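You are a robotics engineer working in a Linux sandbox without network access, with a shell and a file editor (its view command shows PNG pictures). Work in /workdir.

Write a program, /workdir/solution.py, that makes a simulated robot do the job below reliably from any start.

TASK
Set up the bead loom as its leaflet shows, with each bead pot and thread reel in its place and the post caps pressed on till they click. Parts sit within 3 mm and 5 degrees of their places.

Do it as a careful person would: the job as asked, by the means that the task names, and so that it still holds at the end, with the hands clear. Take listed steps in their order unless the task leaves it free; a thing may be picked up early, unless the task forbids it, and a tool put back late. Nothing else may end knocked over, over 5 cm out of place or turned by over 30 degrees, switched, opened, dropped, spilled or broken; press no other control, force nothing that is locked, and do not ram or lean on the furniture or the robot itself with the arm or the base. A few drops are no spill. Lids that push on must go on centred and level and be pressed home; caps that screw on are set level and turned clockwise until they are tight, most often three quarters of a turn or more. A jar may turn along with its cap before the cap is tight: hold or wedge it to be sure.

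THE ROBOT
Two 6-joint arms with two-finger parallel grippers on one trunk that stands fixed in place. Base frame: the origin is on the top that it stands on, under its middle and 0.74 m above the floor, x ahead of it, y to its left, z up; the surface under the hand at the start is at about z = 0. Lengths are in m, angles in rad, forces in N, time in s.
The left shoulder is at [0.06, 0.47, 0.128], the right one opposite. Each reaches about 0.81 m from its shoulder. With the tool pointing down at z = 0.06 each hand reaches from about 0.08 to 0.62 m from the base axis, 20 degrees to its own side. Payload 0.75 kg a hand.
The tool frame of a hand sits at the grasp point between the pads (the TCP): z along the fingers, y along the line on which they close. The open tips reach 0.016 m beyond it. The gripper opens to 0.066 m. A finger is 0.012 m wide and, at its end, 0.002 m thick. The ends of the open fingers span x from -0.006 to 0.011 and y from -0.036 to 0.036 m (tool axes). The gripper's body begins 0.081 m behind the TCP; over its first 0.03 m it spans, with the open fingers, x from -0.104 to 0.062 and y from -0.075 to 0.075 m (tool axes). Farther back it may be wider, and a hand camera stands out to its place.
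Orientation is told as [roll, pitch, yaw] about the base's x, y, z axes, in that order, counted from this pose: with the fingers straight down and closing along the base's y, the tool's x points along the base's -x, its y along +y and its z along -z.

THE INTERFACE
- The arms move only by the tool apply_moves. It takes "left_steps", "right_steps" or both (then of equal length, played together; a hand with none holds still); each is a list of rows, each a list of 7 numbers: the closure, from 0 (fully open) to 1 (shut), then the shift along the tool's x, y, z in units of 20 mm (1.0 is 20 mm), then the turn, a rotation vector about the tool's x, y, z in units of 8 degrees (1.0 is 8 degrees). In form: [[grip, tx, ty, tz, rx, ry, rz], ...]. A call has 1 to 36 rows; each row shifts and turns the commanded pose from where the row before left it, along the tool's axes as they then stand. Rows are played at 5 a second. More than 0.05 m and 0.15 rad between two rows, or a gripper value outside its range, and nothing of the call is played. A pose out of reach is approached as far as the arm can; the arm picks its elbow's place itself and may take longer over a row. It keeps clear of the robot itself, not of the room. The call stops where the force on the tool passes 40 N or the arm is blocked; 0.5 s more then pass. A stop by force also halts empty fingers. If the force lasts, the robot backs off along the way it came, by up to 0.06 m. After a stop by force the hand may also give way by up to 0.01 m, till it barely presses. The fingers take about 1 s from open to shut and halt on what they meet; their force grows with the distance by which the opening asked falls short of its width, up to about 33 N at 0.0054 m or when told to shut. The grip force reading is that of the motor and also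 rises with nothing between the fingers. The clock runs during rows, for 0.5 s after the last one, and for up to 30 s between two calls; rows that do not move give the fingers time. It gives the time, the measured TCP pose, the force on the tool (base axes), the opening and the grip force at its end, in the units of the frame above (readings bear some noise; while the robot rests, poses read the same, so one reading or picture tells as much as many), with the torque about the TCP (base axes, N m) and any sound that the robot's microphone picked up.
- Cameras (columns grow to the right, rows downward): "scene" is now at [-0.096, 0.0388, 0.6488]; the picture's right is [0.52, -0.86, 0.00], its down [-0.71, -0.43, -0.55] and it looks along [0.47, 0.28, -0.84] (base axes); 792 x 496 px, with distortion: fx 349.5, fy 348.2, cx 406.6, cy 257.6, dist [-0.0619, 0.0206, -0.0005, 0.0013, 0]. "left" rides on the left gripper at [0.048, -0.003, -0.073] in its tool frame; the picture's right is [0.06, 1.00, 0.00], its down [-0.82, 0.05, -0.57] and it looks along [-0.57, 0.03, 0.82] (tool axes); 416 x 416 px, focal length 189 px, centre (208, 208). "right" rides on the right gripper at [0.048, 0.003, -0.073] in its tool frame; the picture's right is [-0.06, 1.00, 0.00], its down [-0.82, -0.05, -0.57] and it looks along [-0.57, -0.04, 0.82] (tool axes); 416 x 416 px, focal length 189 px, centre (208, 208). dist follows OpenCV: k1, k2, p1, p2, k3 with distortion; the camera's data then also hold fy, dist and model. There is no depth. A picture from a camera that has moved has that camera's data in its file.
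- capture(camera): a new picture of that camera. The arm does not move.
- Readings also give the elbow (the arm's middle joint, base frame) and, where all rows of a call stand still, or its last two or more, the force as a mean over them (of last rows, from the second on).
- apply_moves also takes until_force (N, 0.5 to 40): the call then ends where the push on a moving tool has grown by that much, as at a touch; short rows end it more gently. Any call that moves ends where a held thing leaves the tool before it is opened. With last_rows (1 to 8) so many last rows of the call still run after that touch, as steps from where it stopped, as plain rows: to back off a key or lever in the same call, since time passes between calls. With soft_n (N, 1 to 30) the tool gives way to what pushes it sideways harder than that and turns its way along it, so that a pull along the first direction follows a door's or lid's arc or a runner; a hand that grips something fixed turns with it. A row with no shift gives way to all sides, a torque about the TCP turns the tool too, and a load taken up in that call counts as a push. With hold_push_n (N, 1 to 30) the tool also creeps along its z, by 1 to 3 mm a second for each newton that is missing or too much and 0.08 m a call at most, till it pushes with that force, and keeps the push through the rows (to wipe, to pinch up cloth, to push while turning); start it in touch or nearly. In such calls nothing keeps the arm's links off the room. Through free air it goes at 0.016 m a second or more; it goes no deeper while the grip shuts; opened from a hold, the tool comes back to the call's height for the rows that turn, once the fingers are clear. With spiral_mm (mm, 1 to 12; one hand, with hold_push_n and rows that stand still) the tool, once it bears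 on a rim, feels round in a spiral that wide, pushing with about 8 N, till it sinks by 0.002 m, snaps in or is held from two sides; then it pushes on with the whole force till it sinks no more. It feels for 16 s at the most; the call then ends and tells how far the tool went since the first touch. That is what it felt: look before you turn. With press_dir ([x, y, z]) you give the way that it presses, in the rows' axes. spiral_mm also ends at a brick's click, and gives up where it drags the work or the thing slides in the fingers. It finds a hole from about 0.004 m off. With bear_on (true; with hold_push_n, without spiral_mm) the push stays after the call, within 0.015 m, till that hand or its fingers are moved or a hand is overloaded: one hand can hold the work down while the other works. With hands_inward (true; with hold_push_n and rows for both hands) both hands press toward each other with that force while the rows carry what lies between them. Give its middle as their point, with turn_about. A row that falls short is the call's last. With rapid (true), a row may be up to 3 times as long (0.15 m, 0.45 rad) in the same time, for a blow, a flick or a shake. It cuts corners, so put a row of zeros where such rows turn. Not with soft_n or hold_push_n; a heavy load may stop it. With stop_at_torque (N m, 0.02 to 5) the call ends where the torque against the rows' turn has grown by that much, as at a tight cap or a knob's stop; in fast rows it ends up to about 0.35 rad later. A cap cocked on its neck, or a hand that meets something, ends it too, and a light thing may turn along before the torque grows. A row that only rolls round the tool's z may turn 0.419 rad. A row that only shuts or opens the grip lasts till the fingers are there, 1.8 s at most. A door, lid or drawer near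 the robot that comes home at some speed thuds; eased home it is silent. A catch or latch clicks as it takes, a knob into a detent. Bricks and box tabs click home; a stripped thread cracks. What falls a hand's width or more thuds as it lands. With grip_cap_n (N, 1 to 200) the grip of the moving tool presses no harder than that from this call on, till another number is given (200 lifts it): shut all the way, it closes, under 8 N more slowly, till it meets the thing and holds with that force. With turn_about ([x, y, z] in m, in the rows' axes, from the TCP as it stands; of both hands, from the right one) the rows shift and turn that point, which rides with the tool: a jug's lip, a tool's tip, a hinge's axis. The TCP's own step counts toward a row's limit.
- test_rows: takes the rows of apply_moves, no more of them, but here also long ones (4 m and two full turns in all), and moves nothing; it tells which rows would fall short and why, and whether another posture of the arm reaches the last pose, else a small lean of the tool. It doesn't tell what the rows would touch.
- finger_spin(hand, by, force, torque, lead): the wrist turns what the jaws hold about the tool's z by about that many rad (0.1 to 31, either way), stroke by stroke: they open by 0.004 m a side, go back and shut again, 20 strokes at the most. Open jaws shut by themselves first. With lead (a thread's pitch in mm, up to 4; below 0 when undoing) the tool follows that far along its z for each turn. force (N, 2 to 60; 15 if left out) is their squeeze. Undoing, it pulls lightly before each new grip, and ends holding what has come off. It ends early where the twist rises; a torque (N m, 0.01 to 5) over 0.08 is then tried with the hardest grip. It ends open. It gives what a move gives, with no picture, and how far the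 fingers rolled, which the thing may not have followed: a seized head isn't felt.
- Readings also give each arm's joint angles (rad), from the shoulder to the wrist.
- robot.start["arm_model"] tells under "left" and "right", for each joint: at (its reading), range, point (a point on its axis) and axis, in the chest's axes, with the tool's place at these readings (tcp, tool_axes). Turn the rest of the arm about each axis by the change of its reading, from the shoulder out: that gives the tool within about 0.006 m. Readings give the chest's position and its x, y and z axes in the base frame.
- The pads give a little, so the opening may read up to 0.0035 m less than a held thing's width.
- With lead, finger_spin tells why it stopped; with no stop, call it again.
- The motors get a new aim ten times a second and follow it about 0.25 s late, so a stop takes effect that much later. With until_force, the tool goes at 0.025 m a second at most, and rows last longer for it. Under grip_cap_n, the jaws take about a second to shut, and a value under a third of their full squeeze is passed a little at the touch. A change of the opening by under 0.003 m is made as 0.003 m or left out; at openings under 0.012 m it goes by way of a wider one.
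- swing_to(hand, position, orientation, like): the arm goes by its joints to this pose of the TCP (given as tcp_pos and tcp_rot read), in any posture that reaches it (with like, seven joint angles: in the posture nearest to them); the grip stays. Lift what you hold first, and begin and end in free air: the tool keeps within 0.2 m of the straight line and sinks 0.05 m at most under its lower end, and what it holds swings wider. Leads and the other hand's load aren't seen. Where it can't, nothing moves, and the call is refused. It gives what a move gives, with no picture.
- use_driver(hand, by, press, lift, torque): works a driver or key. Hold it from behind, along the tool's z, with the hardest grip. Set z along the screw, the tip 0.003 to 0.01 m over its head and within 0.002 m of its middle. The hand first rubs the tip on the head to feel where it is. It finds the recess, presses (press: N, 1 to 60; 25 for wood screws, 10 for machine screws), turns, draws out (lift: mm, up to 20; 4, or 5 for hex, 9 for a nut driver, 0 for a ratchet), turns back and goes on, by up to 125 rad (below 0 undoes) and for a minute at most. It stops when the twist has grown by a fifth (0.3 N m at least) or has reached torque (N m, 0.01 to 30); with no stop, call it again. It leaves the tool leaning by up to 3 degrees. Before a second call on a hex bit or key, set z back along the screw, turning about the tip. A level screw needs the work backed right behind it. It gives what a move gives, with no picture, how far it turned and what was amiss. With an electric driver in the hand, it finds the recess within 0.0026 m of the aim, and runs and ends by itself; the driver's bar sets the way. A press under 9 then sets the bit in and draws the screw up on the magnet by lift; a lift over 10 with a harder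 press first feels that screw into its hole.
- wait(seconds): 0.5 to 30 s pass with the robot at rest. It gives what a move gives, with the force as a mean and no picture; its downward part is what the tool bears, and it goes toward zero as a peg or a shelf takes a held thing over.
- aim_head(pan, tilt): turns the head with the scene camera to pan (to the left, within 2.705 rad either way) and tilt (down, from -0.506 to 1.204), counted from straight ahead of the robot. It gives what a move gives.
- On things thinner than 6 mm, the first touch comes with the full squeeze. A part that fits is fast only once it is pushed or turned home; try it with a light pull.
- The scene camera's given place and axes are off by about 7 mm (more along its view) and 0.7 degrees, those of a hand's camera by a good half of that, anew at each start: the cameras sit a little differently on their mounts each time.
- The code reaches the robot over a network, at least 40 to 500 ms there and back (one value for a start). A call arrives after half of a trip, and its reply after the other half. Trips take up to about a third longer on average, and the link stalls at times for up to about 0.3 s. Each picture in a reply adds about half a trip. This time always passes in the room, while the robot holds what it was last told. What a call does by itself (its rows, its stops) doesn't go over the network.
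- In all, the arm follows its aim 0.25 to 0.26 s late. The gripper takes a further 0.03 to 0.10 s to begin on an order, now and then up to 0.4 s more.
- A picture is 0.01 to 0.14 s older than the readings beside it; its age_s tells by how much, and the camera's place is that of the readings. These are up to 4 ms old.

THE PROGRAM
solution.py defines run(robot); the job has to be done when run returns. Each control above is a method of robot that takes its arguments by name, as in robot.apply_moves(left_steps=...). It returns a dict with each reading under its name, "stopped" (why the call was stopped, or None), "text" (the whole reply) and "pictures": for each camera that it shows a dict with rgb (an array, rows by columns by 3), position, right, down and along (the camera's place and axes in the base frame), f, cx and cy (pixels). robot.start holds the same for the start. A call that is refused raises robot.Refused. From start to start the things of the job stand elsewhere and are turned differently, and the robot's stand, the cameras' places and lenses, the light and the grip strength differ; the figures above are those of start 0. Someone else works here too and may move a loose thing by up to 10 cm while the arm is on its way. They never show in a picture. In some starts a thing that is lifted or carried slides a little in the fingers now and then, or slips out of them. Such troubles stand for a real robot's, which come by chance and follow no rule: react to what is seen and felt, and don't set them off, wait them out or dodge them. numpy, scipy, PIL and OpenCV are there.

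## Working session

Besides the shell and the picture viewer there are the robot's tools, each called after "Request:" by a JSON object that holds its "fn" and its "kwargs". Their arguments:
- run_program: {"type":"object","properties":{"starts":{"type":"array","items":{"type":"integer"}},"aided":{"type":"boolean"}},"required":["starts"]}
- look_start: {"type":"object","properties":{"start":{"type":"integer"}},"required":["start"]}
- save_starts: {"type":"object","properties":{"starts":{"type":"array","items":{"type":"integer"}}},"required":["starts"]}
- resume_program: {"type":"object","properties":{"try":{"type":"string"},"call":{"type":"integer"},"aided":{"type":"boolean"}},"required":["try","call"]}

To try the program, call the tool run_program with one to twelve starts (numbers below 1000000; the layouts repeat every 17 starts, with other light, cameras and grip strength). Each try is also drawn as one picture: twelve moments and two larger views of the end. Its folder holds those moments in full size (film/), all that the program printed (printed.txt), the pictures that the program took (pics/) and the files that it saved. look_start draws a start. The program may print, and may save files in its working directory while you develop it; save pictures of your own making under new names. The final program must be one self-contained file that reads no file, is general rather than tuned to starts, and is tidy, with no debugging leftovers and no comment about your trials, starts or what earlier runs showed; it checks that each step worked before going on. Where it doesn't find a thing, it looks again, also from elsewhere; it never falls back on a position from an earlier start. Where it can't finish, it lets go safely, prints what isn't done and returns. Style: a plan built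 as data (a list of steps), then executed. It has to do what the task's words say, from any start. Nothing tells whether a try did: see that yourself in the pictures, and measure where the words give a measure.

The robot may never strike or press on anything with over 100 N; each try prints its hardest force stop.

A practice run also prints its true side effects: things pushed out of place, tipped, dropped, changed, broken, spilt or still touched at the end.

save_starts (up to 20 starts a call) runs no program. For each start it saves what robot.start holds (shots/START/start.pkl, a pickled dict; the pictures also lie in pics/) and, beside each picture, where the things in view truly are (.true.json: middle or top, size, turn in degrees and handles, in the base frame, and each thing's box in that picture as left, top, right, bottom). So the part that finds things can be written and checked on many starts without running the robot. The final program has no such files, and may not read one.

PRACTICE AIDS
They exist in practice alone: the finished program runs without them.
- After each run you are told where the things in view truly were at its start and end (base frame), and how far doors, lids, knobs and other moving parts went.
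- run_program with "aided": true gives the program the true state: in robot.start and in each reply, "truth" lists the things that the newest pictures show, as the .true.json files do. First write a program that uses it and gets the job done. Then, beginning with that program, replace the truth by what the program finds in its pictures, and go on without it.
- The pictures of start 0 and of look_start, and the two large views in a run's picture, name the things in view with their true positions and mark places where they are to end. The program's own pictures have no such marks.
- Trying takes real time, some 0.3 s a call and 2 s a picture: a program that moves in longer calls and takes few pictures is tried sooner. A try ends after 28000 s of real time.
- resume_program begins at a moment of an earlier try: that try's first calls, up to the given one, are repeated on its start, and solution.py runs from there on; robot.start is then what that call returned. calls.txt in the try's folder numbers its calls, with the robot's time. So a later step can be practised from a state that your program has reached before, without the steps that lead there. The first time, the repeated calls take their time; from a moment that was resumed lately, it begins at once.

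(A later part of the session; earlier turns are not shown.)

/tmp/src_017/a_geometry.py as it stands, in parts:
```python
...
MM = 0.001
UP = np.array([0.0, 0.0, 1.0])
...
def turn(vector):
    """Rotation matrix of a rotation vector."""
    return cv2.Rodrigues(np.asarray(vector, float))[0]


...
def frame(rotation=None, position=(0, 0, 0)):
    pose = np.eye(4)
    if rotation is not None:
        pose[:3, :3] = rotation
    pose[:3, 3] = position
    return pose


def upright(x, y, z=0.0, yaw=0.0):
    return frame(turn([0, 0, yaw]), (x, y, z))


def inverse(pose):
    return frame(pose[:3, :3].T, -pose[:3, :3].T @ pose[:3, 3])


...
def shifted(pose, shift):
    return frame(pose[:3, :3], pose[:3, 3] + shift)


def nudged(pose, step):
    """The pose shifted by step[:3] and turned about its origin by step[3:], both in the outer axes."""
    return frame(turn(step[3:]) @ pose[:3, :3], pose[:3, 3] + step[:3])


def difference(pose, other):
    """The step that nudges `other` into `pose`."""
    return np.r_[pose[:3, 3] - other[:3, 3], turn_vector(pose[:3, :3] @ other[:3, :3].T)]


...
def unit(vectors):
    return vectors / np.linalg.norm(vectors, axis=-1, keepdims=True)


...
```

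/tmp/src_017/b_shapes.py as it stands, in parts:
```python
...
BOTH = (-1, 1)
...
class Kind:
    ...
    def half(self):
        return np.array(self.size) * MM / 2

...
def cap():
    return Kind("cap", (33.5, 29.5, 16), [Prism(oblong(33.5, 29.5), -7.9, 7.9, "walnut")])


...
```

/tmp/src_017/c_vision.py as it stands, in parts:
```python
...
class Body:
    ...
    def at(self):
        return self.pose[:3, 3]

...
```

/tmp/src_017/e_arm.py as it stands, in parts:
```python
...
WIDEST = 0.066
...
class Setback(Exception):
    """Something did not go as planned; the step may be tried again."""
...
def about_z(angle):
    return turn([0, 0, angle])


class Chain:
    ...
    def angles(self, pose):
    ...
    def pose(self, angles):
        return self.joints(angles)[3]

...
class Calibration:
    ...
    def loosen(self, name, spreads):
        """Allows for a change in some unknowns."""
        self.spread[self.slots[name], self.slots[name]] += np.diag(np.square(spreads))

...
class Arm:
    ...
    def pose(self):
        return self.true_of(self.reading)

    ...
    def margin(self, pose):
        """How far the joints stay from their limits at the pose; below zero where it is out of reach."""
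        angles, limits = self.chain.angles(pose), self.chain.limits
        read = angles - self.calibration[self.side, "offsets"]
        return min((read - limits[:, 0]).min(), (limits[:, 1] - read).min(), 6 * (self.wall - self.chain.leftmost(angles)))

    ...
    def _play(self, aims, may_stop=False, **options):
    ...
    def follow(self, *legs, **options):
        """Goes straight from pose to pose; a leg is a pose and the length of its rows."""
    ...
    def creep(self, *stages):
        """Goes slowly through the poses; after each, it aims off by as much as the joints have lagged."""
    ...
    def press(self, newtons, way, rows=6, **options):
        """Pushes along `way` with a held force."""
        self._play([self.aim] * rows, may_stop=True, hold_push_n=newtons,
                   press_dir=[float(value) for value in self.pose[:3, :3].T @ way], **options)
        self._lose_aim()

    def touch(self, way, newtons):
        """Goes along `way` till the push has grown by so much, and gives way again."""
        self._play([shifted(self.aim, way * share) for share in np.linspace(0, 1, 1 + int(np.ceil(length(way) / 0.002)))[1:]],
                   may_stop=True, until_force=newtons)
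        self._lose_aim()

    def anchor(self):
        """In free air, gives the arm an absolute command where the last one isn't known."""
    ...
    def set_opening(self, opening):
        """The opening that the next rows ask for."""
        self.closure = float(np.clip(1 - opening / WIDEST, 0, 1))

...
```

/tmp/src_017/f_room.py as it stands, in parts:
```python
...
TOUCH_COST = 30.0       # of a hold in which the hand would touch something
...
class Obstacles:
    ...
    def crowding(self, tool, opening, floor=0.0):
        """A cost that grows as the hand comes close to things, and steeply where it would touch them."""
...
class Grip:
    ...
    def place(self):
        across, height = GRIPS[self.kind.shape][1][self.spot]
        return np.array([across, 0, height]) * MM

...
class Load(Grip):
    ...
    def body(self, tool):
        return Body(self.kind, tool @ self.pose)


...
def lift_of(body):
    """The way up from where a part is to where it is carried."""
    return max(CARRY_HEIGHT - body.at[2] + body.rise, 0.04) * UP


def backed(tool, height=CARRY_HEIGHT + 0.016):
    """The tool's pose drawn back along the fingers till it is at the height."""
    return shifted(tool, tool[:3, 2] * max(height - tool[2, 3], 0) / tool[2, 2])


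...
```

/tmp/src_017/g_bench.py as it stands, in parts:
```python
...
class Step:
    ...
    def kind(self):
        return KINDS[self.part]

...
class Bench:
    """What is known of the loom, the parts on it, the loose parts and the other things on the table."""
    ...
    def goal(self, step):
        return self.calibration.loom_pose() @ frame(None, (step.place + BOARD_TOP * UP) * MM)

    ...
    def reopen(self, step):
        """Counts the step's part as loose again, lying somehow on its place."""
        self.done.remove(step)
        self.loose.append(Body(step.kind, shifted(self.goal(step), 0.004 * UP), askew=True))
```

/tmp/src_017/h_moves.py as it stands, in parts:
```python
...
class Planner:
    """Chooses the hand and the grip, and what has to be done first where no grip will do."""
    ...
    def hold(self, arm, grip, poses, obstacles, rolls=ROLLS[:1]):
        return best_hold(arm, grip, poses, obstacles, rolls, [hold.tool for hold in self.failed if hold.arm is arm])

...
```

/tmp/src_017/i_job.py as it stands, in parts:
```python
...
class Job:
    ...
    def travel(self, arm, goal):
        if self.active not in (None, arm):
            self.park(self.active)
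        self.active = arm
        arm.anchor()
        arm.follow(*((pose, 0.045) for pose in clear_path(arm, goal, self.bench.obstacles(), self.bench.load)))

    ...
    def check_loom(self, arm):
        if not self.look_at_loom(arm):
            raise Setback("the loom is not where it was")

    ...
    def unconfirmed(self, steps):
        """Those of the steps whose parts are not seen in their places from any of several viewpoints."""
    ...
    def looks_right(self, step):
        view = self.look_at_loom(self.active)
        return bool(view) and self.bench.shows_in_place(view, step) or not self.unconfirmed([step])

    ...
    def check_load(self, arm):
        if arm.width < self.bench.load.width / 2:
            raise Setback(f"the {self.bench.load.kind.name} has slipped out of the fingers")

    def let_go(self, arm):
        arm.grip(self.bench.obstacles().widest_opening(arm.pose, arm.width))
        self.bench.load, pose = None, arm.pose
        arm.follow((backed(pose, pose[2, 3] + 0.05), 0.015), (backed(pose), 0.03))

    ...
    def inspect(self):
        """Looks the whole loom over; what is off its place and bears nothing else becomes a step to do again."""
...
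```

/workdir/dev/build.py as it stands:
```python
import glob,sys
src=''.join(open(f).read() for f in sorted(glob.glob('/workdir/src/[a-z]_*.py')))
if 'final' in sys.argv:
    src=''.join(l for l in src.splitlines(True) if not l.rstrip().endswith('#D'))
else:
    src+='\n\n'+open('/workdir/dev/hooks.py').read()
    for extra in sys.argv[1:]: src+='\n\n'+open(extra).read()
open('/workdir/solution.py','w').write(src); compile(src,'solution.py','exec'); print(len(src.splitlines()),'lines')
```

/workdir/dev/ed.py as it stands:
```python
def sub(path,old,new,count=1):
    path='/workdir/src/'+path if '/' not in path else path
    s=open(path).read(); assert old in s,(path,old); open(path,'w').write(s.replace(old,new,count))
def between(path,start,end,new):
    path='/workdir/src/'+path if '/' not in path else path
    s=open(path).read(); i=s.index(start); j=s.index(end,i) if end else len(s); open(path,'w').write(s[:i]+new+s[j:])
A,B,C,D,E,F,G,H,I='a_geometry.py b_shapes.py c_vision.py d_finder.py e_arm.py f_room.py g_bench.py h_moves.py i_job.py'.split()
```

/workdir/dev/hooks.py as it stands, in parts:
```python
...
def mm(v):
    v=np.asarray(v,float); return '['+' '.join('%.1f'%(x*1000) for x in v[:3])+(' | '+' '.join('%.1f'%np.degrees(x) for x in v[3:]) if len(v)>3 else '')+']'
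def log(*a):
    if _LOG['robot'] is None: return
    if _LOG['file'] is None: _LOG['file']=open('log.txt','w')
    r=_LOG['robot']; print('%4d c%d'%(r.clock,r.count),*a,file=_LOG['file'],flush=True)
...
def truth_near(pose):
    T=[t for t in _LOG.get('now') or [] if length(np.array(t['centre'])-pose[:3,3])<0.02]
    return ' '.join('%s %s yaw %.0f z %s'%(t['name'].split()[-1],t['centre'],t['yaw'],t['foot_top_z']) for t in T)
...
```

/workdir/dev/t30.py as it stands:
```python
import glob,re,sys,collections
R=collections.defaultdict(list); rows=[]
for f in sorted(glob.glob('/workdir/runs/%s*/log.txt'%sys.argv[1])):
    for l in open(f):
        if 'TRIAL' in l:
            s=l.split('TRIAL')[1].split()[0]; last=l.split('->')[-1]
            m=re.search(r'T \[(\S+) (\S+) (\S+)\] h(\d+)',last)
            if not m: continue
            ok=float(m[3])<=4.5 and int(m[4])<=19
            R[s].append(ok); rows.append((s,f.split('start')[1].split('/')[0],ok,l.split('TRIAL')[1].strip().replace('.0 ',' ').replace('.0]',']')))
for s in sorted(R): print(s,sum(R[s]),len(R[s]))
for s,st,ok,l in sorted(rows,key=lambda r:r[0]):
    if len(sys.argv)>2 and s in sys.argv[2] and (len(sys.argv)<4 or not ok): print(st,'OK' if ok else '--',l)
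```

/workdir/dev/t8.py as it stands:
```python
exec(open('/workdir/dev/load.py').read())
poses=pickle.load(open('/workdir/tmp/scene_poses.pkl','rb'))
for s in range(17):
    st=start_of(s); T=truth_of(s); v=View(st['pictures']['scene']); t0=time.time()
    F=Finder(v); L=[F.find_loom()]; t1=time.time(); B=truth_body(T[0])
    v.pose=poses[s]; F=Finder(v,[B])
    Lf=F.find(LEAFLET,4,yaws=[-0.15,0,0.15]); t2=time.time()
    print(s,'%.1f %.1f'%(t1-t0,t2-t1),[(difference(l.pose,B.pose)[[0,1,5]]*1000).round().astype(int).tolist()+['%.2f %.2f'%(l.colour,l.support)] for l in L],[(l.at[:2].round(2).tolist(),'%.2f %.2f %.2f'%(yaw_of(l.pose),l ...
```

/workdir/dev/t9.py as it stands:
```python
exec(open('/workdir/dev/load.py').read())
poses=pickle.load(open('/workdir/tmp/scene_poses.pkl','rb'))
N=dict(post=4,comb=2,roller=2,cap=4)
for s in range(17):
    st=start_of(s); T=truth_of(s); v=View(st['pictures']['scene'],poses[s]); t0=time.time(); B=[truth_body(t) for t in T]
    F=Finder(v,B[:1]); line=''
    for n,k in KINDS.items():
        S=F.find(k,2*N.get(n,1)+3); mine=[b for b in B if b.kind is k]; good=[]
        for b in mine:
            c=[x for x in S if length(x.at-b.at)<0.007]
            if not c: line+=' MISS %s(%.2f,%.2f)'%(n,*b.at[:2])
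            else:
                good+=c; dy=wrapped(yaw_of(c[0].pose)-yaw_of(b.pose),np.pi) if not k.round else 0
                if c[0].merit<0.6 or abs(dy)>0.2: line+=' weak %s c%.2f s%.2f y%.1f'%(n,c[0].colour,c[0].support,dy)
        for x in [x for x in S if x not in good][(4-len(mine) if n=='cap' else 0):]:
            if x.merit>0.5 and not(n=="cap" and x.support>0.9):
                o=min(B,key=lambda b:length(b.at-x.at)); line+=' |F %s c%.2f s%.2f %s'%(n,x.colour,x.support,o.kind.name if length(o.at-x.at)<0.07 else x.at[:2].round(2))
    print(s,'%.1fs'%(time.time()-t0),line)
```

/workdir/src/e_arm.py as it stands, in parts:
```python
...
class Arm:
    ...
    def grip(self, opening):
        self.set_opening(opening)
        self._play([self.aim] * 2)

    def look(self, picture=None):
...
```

```bash
cd /workdir && python3 dev/t30.py 018 MNOP f | cut -c1-260; grep -h "SETBACK\|CRASH\|!!" runs/018*/log.txt | head
```

```text
M 24 30
N 23 30
O 24 30
P 25 30
15 -- M lean -24 dir -89 [5.5 3.4 10.6] T [5 3 13] h31 p64 F[ 5 -5  0] -> [0.8 0 10.6] T [1 1 12] h31 p66 F[ 7 -6  1] -> [-3.1 -1 5.1] T [-2 -1 7] h17 p66 F[ 6 -4 -2] -> [-2.6 -1.6 2.7] T [-2 -1 5] h17 p66 F[ 0 -1  3] []
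15 -- M lean -24 dir -8 [5.9 5.6 10.3] T [6 6 12] h31 p64 F[12  9  0] -> [0.6 -0.1 11.1] T [2 1 13] h30 p65 F[11  9  1] -> [-2 -1.7 4.9] T [-1 -0 6] h17 p65 F[ 8  7 -1] -> [2.4 -1.1 7.9] T [2 0 10] h17 p64 F[-8 -6 -1] []
15 -- M lean -24 dir 168 [3.9 8 12.2] T [2.9 8 14] h31 p64 F[6 5 0] -> [-2.5 3.4 13.7] T [-1 4 15] h30 p66 F[9 6 3] -> [-5.6 0.2 9.4] T [-4 1 11] h17 p67 F[7 7 4] -> [-3.1 0.2 6.3] T [-4 -0 8] h17 p65 F[-7 -6  6] []
15 -- M lean -24 dir -8 [5 5.1 11.6] T [5 5 13] h30 p64 F[10 10  2] -> [0.5 -1 10.3] T [2 1 11] h31 p66 F[ 6  6 -2] -> [-2 -3.5 4] T [0 -2 5] h16 p66 F[ 9  7 -1] -> [0.8 -3.2 5.7] T [0 -2 7] h17 p65 F[-7 -6 -1] []
3 -- M lean -12 dir -72 [5.5 4.4 11] T [6.2 4.8 11] h31 p64 F[13 -6  1] -> [0 -0.5 11.1] T [1 1 11] h31 p66 F[13 -6  1] -> [-3.4 -3.1 5.1] T [-1.1 -2 5] h16 p66 F[11 -7  1] -> [-2.4 -2.8 4.8] T [-1.1 -2 5] h16 p66 F[ 4 -2  1] []
3 -- M lean -12 dir 87 [7 7 10.5] T [6.3 7.8 10] h30 p64 F[-4  5  1] -> [3 1.5 8] T [4.1 3.9 7] h31 p66 F[-6  7  0] -> [-2.6 0 8.3] T [-2 1.1 8] h16 p64 F[11 -7  1] -> [-2.1 -0.1 8.1] T [-3 1.1 8] h16 p64 F[-7  5 17] []
10 -- N lean 12 dir 104 [3.9 5.3 11.8] T [3.9 5 12] h30 p64 F[ 8 -4  0] -> [-2.4 2.5 9.9] T [-0 2 10] h30 p66 F[10 -5 -1] -> [-5.4 0.1 9.3] T [-3 -0 9] h17 p66 F[11 -4  5] -> [-4.2 -0.5 8.5] T [-3 1 8] h17 p65 F[-5  3 13] []
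13 -- N lean -24 dir -76 [8.1 5.5 12.6] T [9.2 5.7 12] h30 p64 F[ 7 -3  0] -> [2.1 0.7 8.9] T [3.1 1.9 9] h31 p65 F[1 2 3] -> [0.9 -2 7.8] T [1 -1 8] h17 p65 F[-1  2 -1] -> [1 -3.8 7.2] T [0.9 -2 7] h18 p65 F[ 1  0 16] []
15 -- N lean -24 dir 167 [5.2 7.9 12.1] T [3.9 7 14] h31 p64 F[ 6  4 -1] -> [-0.4 2.7 10.3] T [-0 2 12] h30 p65 F[6 4 0] -> [-1.5 1 4.7] T [-1 1 6] h16 p65 F[ 8  6 -2] -> [-0.8 1.5 3.6] T [-1 1 5] h16 p65 F[-1  0  4] []
15 -- N lean -24 dir -8 [5.5 6.9 10.8] T [5.9 7 12] h30 p64 F[11 10  1] -> [2.5 2.1 11.6] T [3 2 13] h31 p64 F[10 10  0] -> [-1 0.7 6.9] T [-0 1 8] h16 p64 F[8 6 0] -> [1.1 0.9 7.4] T [1 1 9] h17 p64 F[-4 -2  2] []
3 -- N lean -12 dir 87 [7.7 5.9 9.8] T [7.2 6.8 9] h31 p64 F[-5  7  1] -> [3.1 1.2 10.1] T [3.1 1.9 9] h31 p64 F[ 1  1 -2] -> [-1.8 -1 9.1] T [-2 0.1 9] h16 p64 F[11 -7 -3] -> [-1.1 0.4 8.3] T [-1 1 8] h16 p64 F[-5  3 11] []
9 -- N lean 12 dir -92 [6.2 4 11.5] T [6.1 3.8 13] h31 p64 F[ 2 -1  3] -> [1.4 -1.4 10.8] T [2 0.9 12] h30 p65 F[ 1 -1  3] -> [0.2 -6.4 7.5] T [-0.1 -3 9] h16 p66 F[-4  9  3] -> [-0.3 -4.2 3.7] T [-0.1 -2 5] h16 p66 F[1 0 4] []
9 -- N lean 12 dir 60 [7.6 6.1 11.8] T [8.2 6.7 13] h31 p64 F[-2  9  0] -> [1.6 1 9.8] T [2.1 1.9 11] h30 p65 F[-3  8  1] -> [-0.8 0.4 6.2] T [-1 0 7] h16 p64 F[-4  8  1] -> [-0.7 0.5 6] T [-1 1 7] h16 p64 F[-1  5 14] []
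15 -- O lean -24 dir -89 [4.9 3.2 8.6] T [5 3 11] h31 p64 F[ 7 -6  0] -> [-2.2 -1.1 9.8] T [0 0 12] h31 p67 F[ 7 -5  0] -> [-5.7 -2.7 7.4] T [-3 -1 9] h17 p67 F[ 8 -6  0] -> [-4.4 -2.4 5.6] T [-2 -1 8] h17 p66 F[-1  0  3] []
15 -- O lean -24 dir -89 [5.4 3.9 11.1] T [5 4 13] h30 p64 F[ 6 -4  0] -> [-1.5 0 10.5] T [0 1 12] h30 p66 F[ 7 -3  1] -> [-5.7 -2.5 5.6] T [-3 -1 7] h16 p67 F[ 8 -5 -2] -> [-3.6 -2 3.6] T [-2 0 5] h16 p66 F[-2  2  3] []
15 -- O lean -24 dir 70 [7.1 7.5 10] T [7.1 6.9 11] h30 p64 F[ 8 -4 -1] -> [-1.8 1.6 10.7] T [1 2 12] h30 p66 F[10 -5  0] -> [-3.6 -2.2 5.1] T [-2 -2 6] h16 p66 F[ 5 -4 -3] -> [-2.7 -0.9 5.1] T [-1 -1 6] h16 p65 F[0 0 1] []
3 -- O lean -12 dir -71 [5.4 6.6 7.4] T [6.2 5.8 8] h31 p64 F[ 9 -5 -1] -> [-1.1 1 10.2] T [1 1 10] h31 p66 F[12 -5  1] -> [-4.4 -1.4 5.1] T [-3 -0.9 5] h16 p66 F[11 -8  1] -> [-2.5 -0.2 4.8] T [-1 0 5] h17 p65 F[-3  2  0] []
9 -- O lean 12 dir -13 [6.8 5.2 11.4] T [6.8 5.2 12] h30 p64 F[6 9 0] -> [-0.5 -0.4 10.3] T [1 1 11] h30 p66 F[5 9 0] -> [-4.1 -2.1 5.2] T [-2 -1.1 6] h16 p66 F[5 7 0] -> [-2.3 1 5.2] T [-1 1 6] h17 p65 F[-4 -6 -1] []
9 -- O lean 12 dir -92 [6.6 7.2 10.9] T [7.2 7.8 12] h30 p64 F[-1  3  1] -> [0.4 -1.2 10.4] T [1 -0 12] h31 p66 F[-4  5  0] -> [-2.1 -5.2 5.2] T [-1.1 -3 6] h16 p66 F[-3  9  0] -> [-0.7 -2.6 4.1] T [-1.1 -2 5] h16 p65 F[ 1 -1  3] []
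15 -- P lean -24 dir 168 [7.3 5.6 10.6] T [7 6 12] h27 p64 F[5 5 0] -> [0.8 0.3 10.2] T [1 1 12] h28 p64 F[7 6 0] -> [-0.8 -1.9 5.1] T [-1 -1 8] h17 p65 F[8 7 0] -> [-0.3 -1.3 5.3] T [-1 -1 7] h17 p64 F[-9 -6  7] []
15 -- P lean -24 dir -8 [5.6 6.4 10] T [5.9 7 12] h28 p64 F[11  9  1] -> [-0.3 1.8 9.5] T [1 2 12] h29 p65 F[10  9  0] -> [-1.4 -0.9 4.8] T [-1 -1 7] h17 p65 F[7 7 0] -> [2 0.7 7.3] T [2 1 9] h16 p64 F[-6 -6  0] []
15 -- P lean -24 dir 71 [4.9 5.5 10] T [5 5 12] h28 p64 F[ 9 -4  0] -> [0.1 1 10.6] T [1 1 13] h28 p65 F[ 7 -3 -1] -> [-1.8 -1 5.8] T [-1 -1 8] h16 p65 F[ 9 -6  2] -> [-1.5 -1.3 6.1] T [-1 -1 8] h16 p65 F[ 2 -2  2] []
3 -- P lean -12 dir 89 [4.4 5.8 9] T [4.2 6.9 8] h28 p64 F[1 0 2] -> [1.2 1.7 8.6] T [1.1 3 8] h28 p64 F[-4  6  4] -> [-4.2 0.4 9.7] T [-3 1.1 9] h16 p66 F[10 -6  2] -> [-1.8 0.9 8.3] T [-1 0 8] h17 p64 F[-3  4 17] []
3 -- P lean -12 dir 89 [2.3 6.9 11.1] T [2.3 7.9 11] h28 p64 F[-4  5  0] -> [-0 1.1 8.8] T [0.1 3 8] h27 p65 F[-3  5 -1] -> [-4.7 -0.3 10.3] T [-3 1.1 10] h16 p66 F[11 -7 -2] -> [-2.8 0.4 9] T [-3 1.1 9] h16 p65 F[-2  3 12] []
```

```bash
cd /workdir
python3 - <<'EOF'
import sys; sys.path.insert(0,'dev')
from ed import *
between(I,'class Job:','    # ------------------------------------------------------------ getting about','''class Fitting:
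    """Brings a held part into its place. Heights count from where it is home."""
    TILT = np.radians(20)

    def __init__(self, bench, hold, step):
        self.bench, self.arm, self.load, self.step = bench, hold.arm, bench.load, step
        self.like, self.depth = inverse(bench.goal(step)) @ hold.part, step.depth * MM

    def tool(self, height, way=UP, out=0.0, tilt=0.0):
        """The tool's pose with the part shifted by `out` along the way, and tilted about its foot to hang lower on that side."""
        foot = upright(0, 0, -self.step.kind.half[2])
        aside = frame(None, out * way + height * UP) @ foot @ frame(turn(tilt * np.cross(UP, way))) @ inverse(foot)
        return self.bench.goal(self.step) @ aside @ self.like @ self.load.tool()

    @property
    def height(self):
        return self.load.body(self.arm.pose).at[2] - self.bench.goal(self.step)[2, 3]

    def error(self): return mm(difference(self.load.body(self.arm.pose).pose, self.bench.goal(self.step) @ self.like)) + " " + truth_near(self.bench.goal(self.step))  #D

    def lower(self, look):
        """Lowers the part straight in, and feels for the way where it stalls."""
        arm, tool, depth = self.arm, self.tool, self.depth
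        arm.follow((tool(depth + 0.035), 0.015))
        arm.creep(tool(depth + 0.019), tool(depth + 0.009))
        look()
        arm.creep(tool(depth + 0.005), tool(depth + 0.0015))
        log("at entry", self.error())  #D
        self.bench.calibration.loosen("loom", [0.0007, 0.0007, 0.004])
        for height in (depth - 0.006, -0.002):
            arm.follow((nudged(tool(height), arm.bias), 0.0025), may_stop=True)
            log("entered", self.error(), arm.force)  #D
            if self.height > max(height, 0) + 0.003 or not arm.aim_known:
                arm.press(8, -UP, spiral_mm=3)
                log("spiral", self.error(), arm.force, [v for k, v in arm.reply.items() if "went" in k])  #D
                self.bench.calibration.loosen("loom", [0.002, 0.002, 0.01])
                if 0.002 < self.height < depth - 0.003:
                    arm.touch(-(self.height + 0.008) * UP, 6)
                break

    def corners(self):
        """The ways to the corners that the part can be hooked on by; those in line with the arm, which it follows best, first."""
        arm, obstacles, costs = self.arm, self.bench.obstacles(), {}
        for corner in itertools.product(BOTH, BOTH, [0]):
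            way = unit(np.array(corner))
            tools = [self.tool(self.depth + height, way, out, self.TILT) for height, out in ((0.037, 0.02), (0.007, 0.02), (0.002, 0))]
            if min(map(arm.margin, tools)) > 0:
                across = about_z(arm.chain.angles(tools[2])[0])[:, 1] @ self.bench.goal(self.step)[:3, :3] @ way
                costs[corner] = 2 * abs(across) + max(obstacles.crowding(tool, self.load.width) for tool in tools)
        return [unit(np.array(corner)) for corner in sorted(costs, key=costs.get) if costs[corner] < TOUCH_COST]

    def hook_on(self, way, look):
        """For a lid with sharp edges: tilts it, draws its low corner up against the post, and rolls it level round that corner."""
        arm, tilt, draw = self.arm, self.TILT, -0.005

        def ramp(out, above=0.0):
            return self.tool(self.depth + 0.002 + 0.25 * max(out, 0) + above, way, out, tilt)
        arm.follow((ramp(0.02, 0.03), 0.015), (ramp(0.02, 0.02), 0.005))
        arm.creep(ramp(0.02, 0.008))
        look()
        arm.creep(*map(ramp, (0.02, 0.014, 0.009, 0.005)))
        log("at corner", way.round(1), self.error())  #D
        self.bench.calibration.loosen("loom", [0.001, 0.001, 0.006])
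        legs = [(ramp(draw), 0.002)]
        legs += [(self.tool(self.depth + 0.002 - 0.007 * share, way, draw, tilt * (1 - share)), 0.01) for share in np.arange(1, 9) / 8]
        legs += [(self.tool(0, way, draw / 2), 0.002), (self.tool(-0.002), 0.002)]
        arm.follow(*((nudged(pose, arm.bias), pace) for pose, pace in legs), may_stop=True)
        log("hooked", self.error(), arm.force)  #D
        if 0.002 < self.height < self.depth - 0.001:
            arm.press(8, -UP)
            log("pushed", self.error(), arm.force)  #D


class Job:
    def __init__(self, robot, plan):
        self.plan, self.bench = plan, Bench(robot, plan)
        self.planner, self.troubles = Planner(self.bench), (Setback, robot.Refused, np.linalg.LinAlgError)
        self.active, self.clicked, self.amiss, self.ready = None, [], None, False

''')
between(I,'    def insert(self, hold, step):','    def drag_loom','''    def listen(self, arm, step):
        """Counts a click that the arm has set off since it last listened as the step's."""
        if step.clicks and any("snap" in sound or "click" in sound for sound in arm.sounds):
            self.clicked.append(step)
        arm.sounds.clear()
        return step in self.clicked

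    def insert(self, hold, step):
        bench, arm, fitting = self.bench, hold.arm, Fitting(self.bench, hold, step)

        def look():
            self.check_load(arm)
            self.check_loom(arm)
        self.travel(arm, fitting.tool(lift_of(Body(step.kind, hold.part))[2]))
        for attempt in range(4):
            look()
            if arm.margin(fitting.tool(0)) < -0.02:
                return
            arm.anchor()
            arm.sounds.clear()
            ways = fitting.corners() if step.clicks else []
            if ways:
                fitting.hook_on(ways[attempt % len(ways)], look)
            else:
                fitting.lower(look)
            if self.listen(arm, step) or fitting.height < 0.004:
                break
            arm.follow((shifted(arm.pose, (fitting.depth + 0.04 - fitting.height) * UP), 0.01))
        else:
            raise Setback(f"the {step.part} does not go in")
        bench.done.append(step)
        self.let_go(arm)
        log("let go", truth_near(bench.goal(step)))  #D
        if not self.listen(arm, step) and not step.clicks and not self.looks_right(step):
            bench.reopen(step)

    def press_home(self, step, hold):
        """Presses on the part's top with the shut fingertips till it clicks."""
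        bench, arm = self.bench, hold.arm
        like = inverse(bench.goal(step)) @ hold.tool

        def tool(height):
            return shifted(bench.goal(step) @ like, height * UP)
        arm.set_opening(WIDEST)
        self.travel(arm, tool(0.055))
        self.check_loom(arm)
        arm.set_opening(0)
        arm.follow((tool(0.04), 0.008))
        arm.creep(tool(0.024), tool(0.014))
        arm.sounds.clear()
        for newtons in (16, 23, 30):
            arm.press(newtons, -UP, rows=8)
            log("pressed", newtons, mm(difference(arm.pose, tool(0))), arm.force, arm.sounds, truth_near(bench.goal(step)))  #D
            if self.listen(arm, step):
                break
        stands_proud = arm.pose[2, 3] > tool(0.0035)[2, 3]
        arm.follow((shifted(arm.pose, 0.02 * UP), 0.01))
        arm.set_opening(WIDEST)
        arm.follow((tool(0.06), 0.015))
        if not self.listen(arm, step):
            if stands_proud or not self.looks_right(step):
                bench.reopen(step)
            raise Setback(f"the {step.part} has not clicked")

''')
between(I,'    def inspect(self):','    def empty_hands','''    def inspect(self):
        """Looks the whole loom over; what is off its place and bears nothing else becomes a step to do again."""
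        bench = self.bench
        bare = [step for step in bench.done if not any(cap.place[:2] == step.place[:2] and cap is not step for cap in self.clicked)]
        groups = [[step for step in bare if round(step.place[0] / 150) == third] for third in (-1, 0, 1)]
        self.amiss = [step for group in groups if group for step in self.unconfirmed(group)]
        for step in self.amiss:
            bears = any(other.place[0] == step.place[0] and other.place[2] > step.place[2] for other in bench.done)
            if not bears and step not in self.clicked:
                bench.reopen(step)

''')
EOF
grep -n "def let_go" -A6 src/i_job.py; python3 dev/build.py; python3 dev/t8.py 2>&1 | tail -22
```

```text
226:    def let_go(self, arm):
227-        arm.grip(self.bench.obstacles().widest_opening(arm.pose, arm.width))
228-        self.bench.load, pose = None, arm.pose
229-        arm.follow((backed(pose, pose[2, 3] + 0.05), 0.015), (backed(pose), 0.03))
230-
231-    # ------------------------------------------------------------ actions
232-
2262 lines
0 0.6 0.3 [[-2, -1, -4, '0.58 0.87']] [([0.59, 0.13], '0.03 0.58 0.38'), ([0.59, -0.29], '-0.01 0.47 0.25'), ([0.58, 0.26], '0.03 0.51 0.24')]
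1 0.6 0.4 [[1, -12, -4, '0.59 0.72']] [([0.58, 0.16], '0.01 0.62 0.40'), ([0.68, 0.15], '0.00 0.62 0.25'), ([0.68, 0.05], '0.01 0.62 0.13')]
2 0.5 0.3 [[-2, 9, 24, '0.58 0.95']] [([0.58, 0.07], '0.04 0.61 0.44'), ([0.59, -0.52], '-0.00 0.60 0.25'), ([0.58, 0.15], '0.04 0.51 0.26')]
3 0.6 0.3 [[5, 12, 5, '0.43 0.61']] [([0.59, 0.19], '-0.00 0.51 0.61'), ([0.59, -0.49], '-0.00 0.49 0.53'), ([0.59, -0.39], '-0.00 0.56 0.36')]
4 0.6 0.3 [[-7, 8, 4, '0.59 0.96']] [([0.59, 0.13], '-0.03 0.55 0.50'), ([0.59, 0.25], '-0.03 0.52 0.35'), ([0.68, -0.45], '0.09 0.56 0.10')]
5 0.6 0.3 [[-6, -4, 5, '0.47 0.86']] [([0.59, 0.08], '0.01 0.48 0.43'), ([0.58, 0.23], '0.01 0.60 0.25'), ([0.58, 0.23], '0.01 0.60 0.25')]
6 0.6 0.3 [[6, 1, 11, '0.47 0.69']] [([0.59, 0.05], '-0.01 0.51 0.64'), ([0.59, 0.18], '-0.01 0.41 0.42'), ([0.28, 0.6], '0.27 0.43 0.10')]
7 0.5 0.3 [[-3, 6, 22, '0.52 0.75']] [([0.59, 0.34], '-0.03 0.62 0.18'), ([0.62, -0.42], '-0.13 0.64 0.13'), ([0.57, -0.2], '-0.10 0.55 0.10')]
8 0.6 0.3 [[-2, -1, -11, '0.54 0.87']] [([0.59, 0.15], '0.01 0.63 0.50'), ([0.59, 0.22], '0.01 0.60 0.33'), ([0.59, -0.47], '0.00 0.52 0.27')]
9 0.6 0.3 [[-6, -6, 10, '0.62 0.91']] [([0.59, 0.11], '-0.01 0.65 0.35'), ([0.59, -0.47], '-0.00 0.55 0.29'), ([0.59, 0.2], '-0.01 0.61 0.24')]
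10 0.5 0.3 [[5, 0, 21, '0.58 0.69']] [([0.59, 0.13], '0.02 0.63 0.39'), ([0.59, 0.13], '0.02 0.63 0.39'), ([0.59, 0.24], '0.02 0.66 0.29')]
11 0.6 0.3 [[-10, -4, 3, '0.49 0.81']] [([0.59, 0.11], '0.01 0.55 0.63'), ([0.59, 0.12], '0.01 0.54 0.63'), ([0.59, -0.42], '0.00 0.49 0.33')]
12 0.5 0.3 [[6, 2, 4, '0.53 0.88']] [([0.59, -0.54], '0.00 0.54 0.46'), ([0.59, 0.21], '-0.00 0.52 0.24'), ([0.59, -0.3], '-0.00 0.51 0.20')]
13 0.6 0.3 [[3, -3, 13, '0.50 0.59']] [([0.57, 0.12], '0.02 0.69 0.51'), ([0.57, 0.05], '0.02 0.59 0.27'), ([0.57, 0.31], '0.03 0.49 0.30')]
14 0.5 0.3 [[-1, 10, 2, '0.45 0.90']] [([0.59, 0.14], '-0.04 0.55 0.32'), ([0.6, 0.3], '-0.04 0.55 0.22'), ([0.23, 0.64], '-0.12 0.46 0.10')]
15 0.5 0.3 [[12, 6, 11, '0.46 0.92']] [([0.59, 0.12], '0.03 0.67 0.39'), ([0.59, 0.14], '0.03 0.67 0.36'), ([0.59, -0.5], '-0.00 0.61 0.31')]
16 0.6 0.3 [[-5, 5, 2, '0.54 0.91']] [([0.58, 0.16], '0.08 0.52 0.34'), ([0.54, -0.48], '-0.10 0.49 0.17'), ([0.62, 0.17], '0.23 0.54 0.11')]
```

```bash
cd /workdir && python3 - <<'EOF'
import sys; sys.path.insert(0,'dev')
from ed import *
sub(I,'''        bench.done.append(step)
        self.let_go(arm)
        log("let go"''','''        self.let_go(arm)
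        bench.done.append(step)
        log("let go"''')
sub(I,'''        arm.follow((backed(pose, pose[2, 3] + 0.05), 0.015), (backed(pose), 0.03))
''','''        arm.follow((backed(pose, pose[2, 3] + 0.05), 0.015), (backed(pose), 0.03), may_stop=True)
''')
sub(E,'''        self._play([self.aim] * 2)
''','''        self._play([self.aim] * 2, may_stop=True)
''')
EOF
python3 dev/build.py; timeout 500 python3 dev/t9.py 2>&1 | tail -25 | cut -c1-200
```

```text
2262 lines
0 4.2s  |F post c0.81 s0.63 post weak yellow reel c0.72 s0.67 y0.0
1 4.3s 
2 4.5s 
3 4.1s  weak comb c0.48 s0.86 y0.0 weak blue pot c0.68 s0.64 y0.0
4 4.1s 
5 4.3s 
6 4.3s  weak post c0.75 s0.57 y0.4
7 4.2s  weak cap c0.57 s0.71 y-1.5 weak blue pot c0.49 s0.68 y0.0
8 4.1s  |F post c0.43 s0.78 comb weak yellow reel c0.47 s0.66 y0.0
9 4.4s 
10 4.8s 
11 4.3s 
12 4.1s 
13 4.3s 
14 4.2s 
15 4.4s  |F white pot c0.85 s0.61 [ 0.33 -0.29]
16 4.8s  MISS cap(0.55,-0.11) MISS red pot(0.43,0.07)
```

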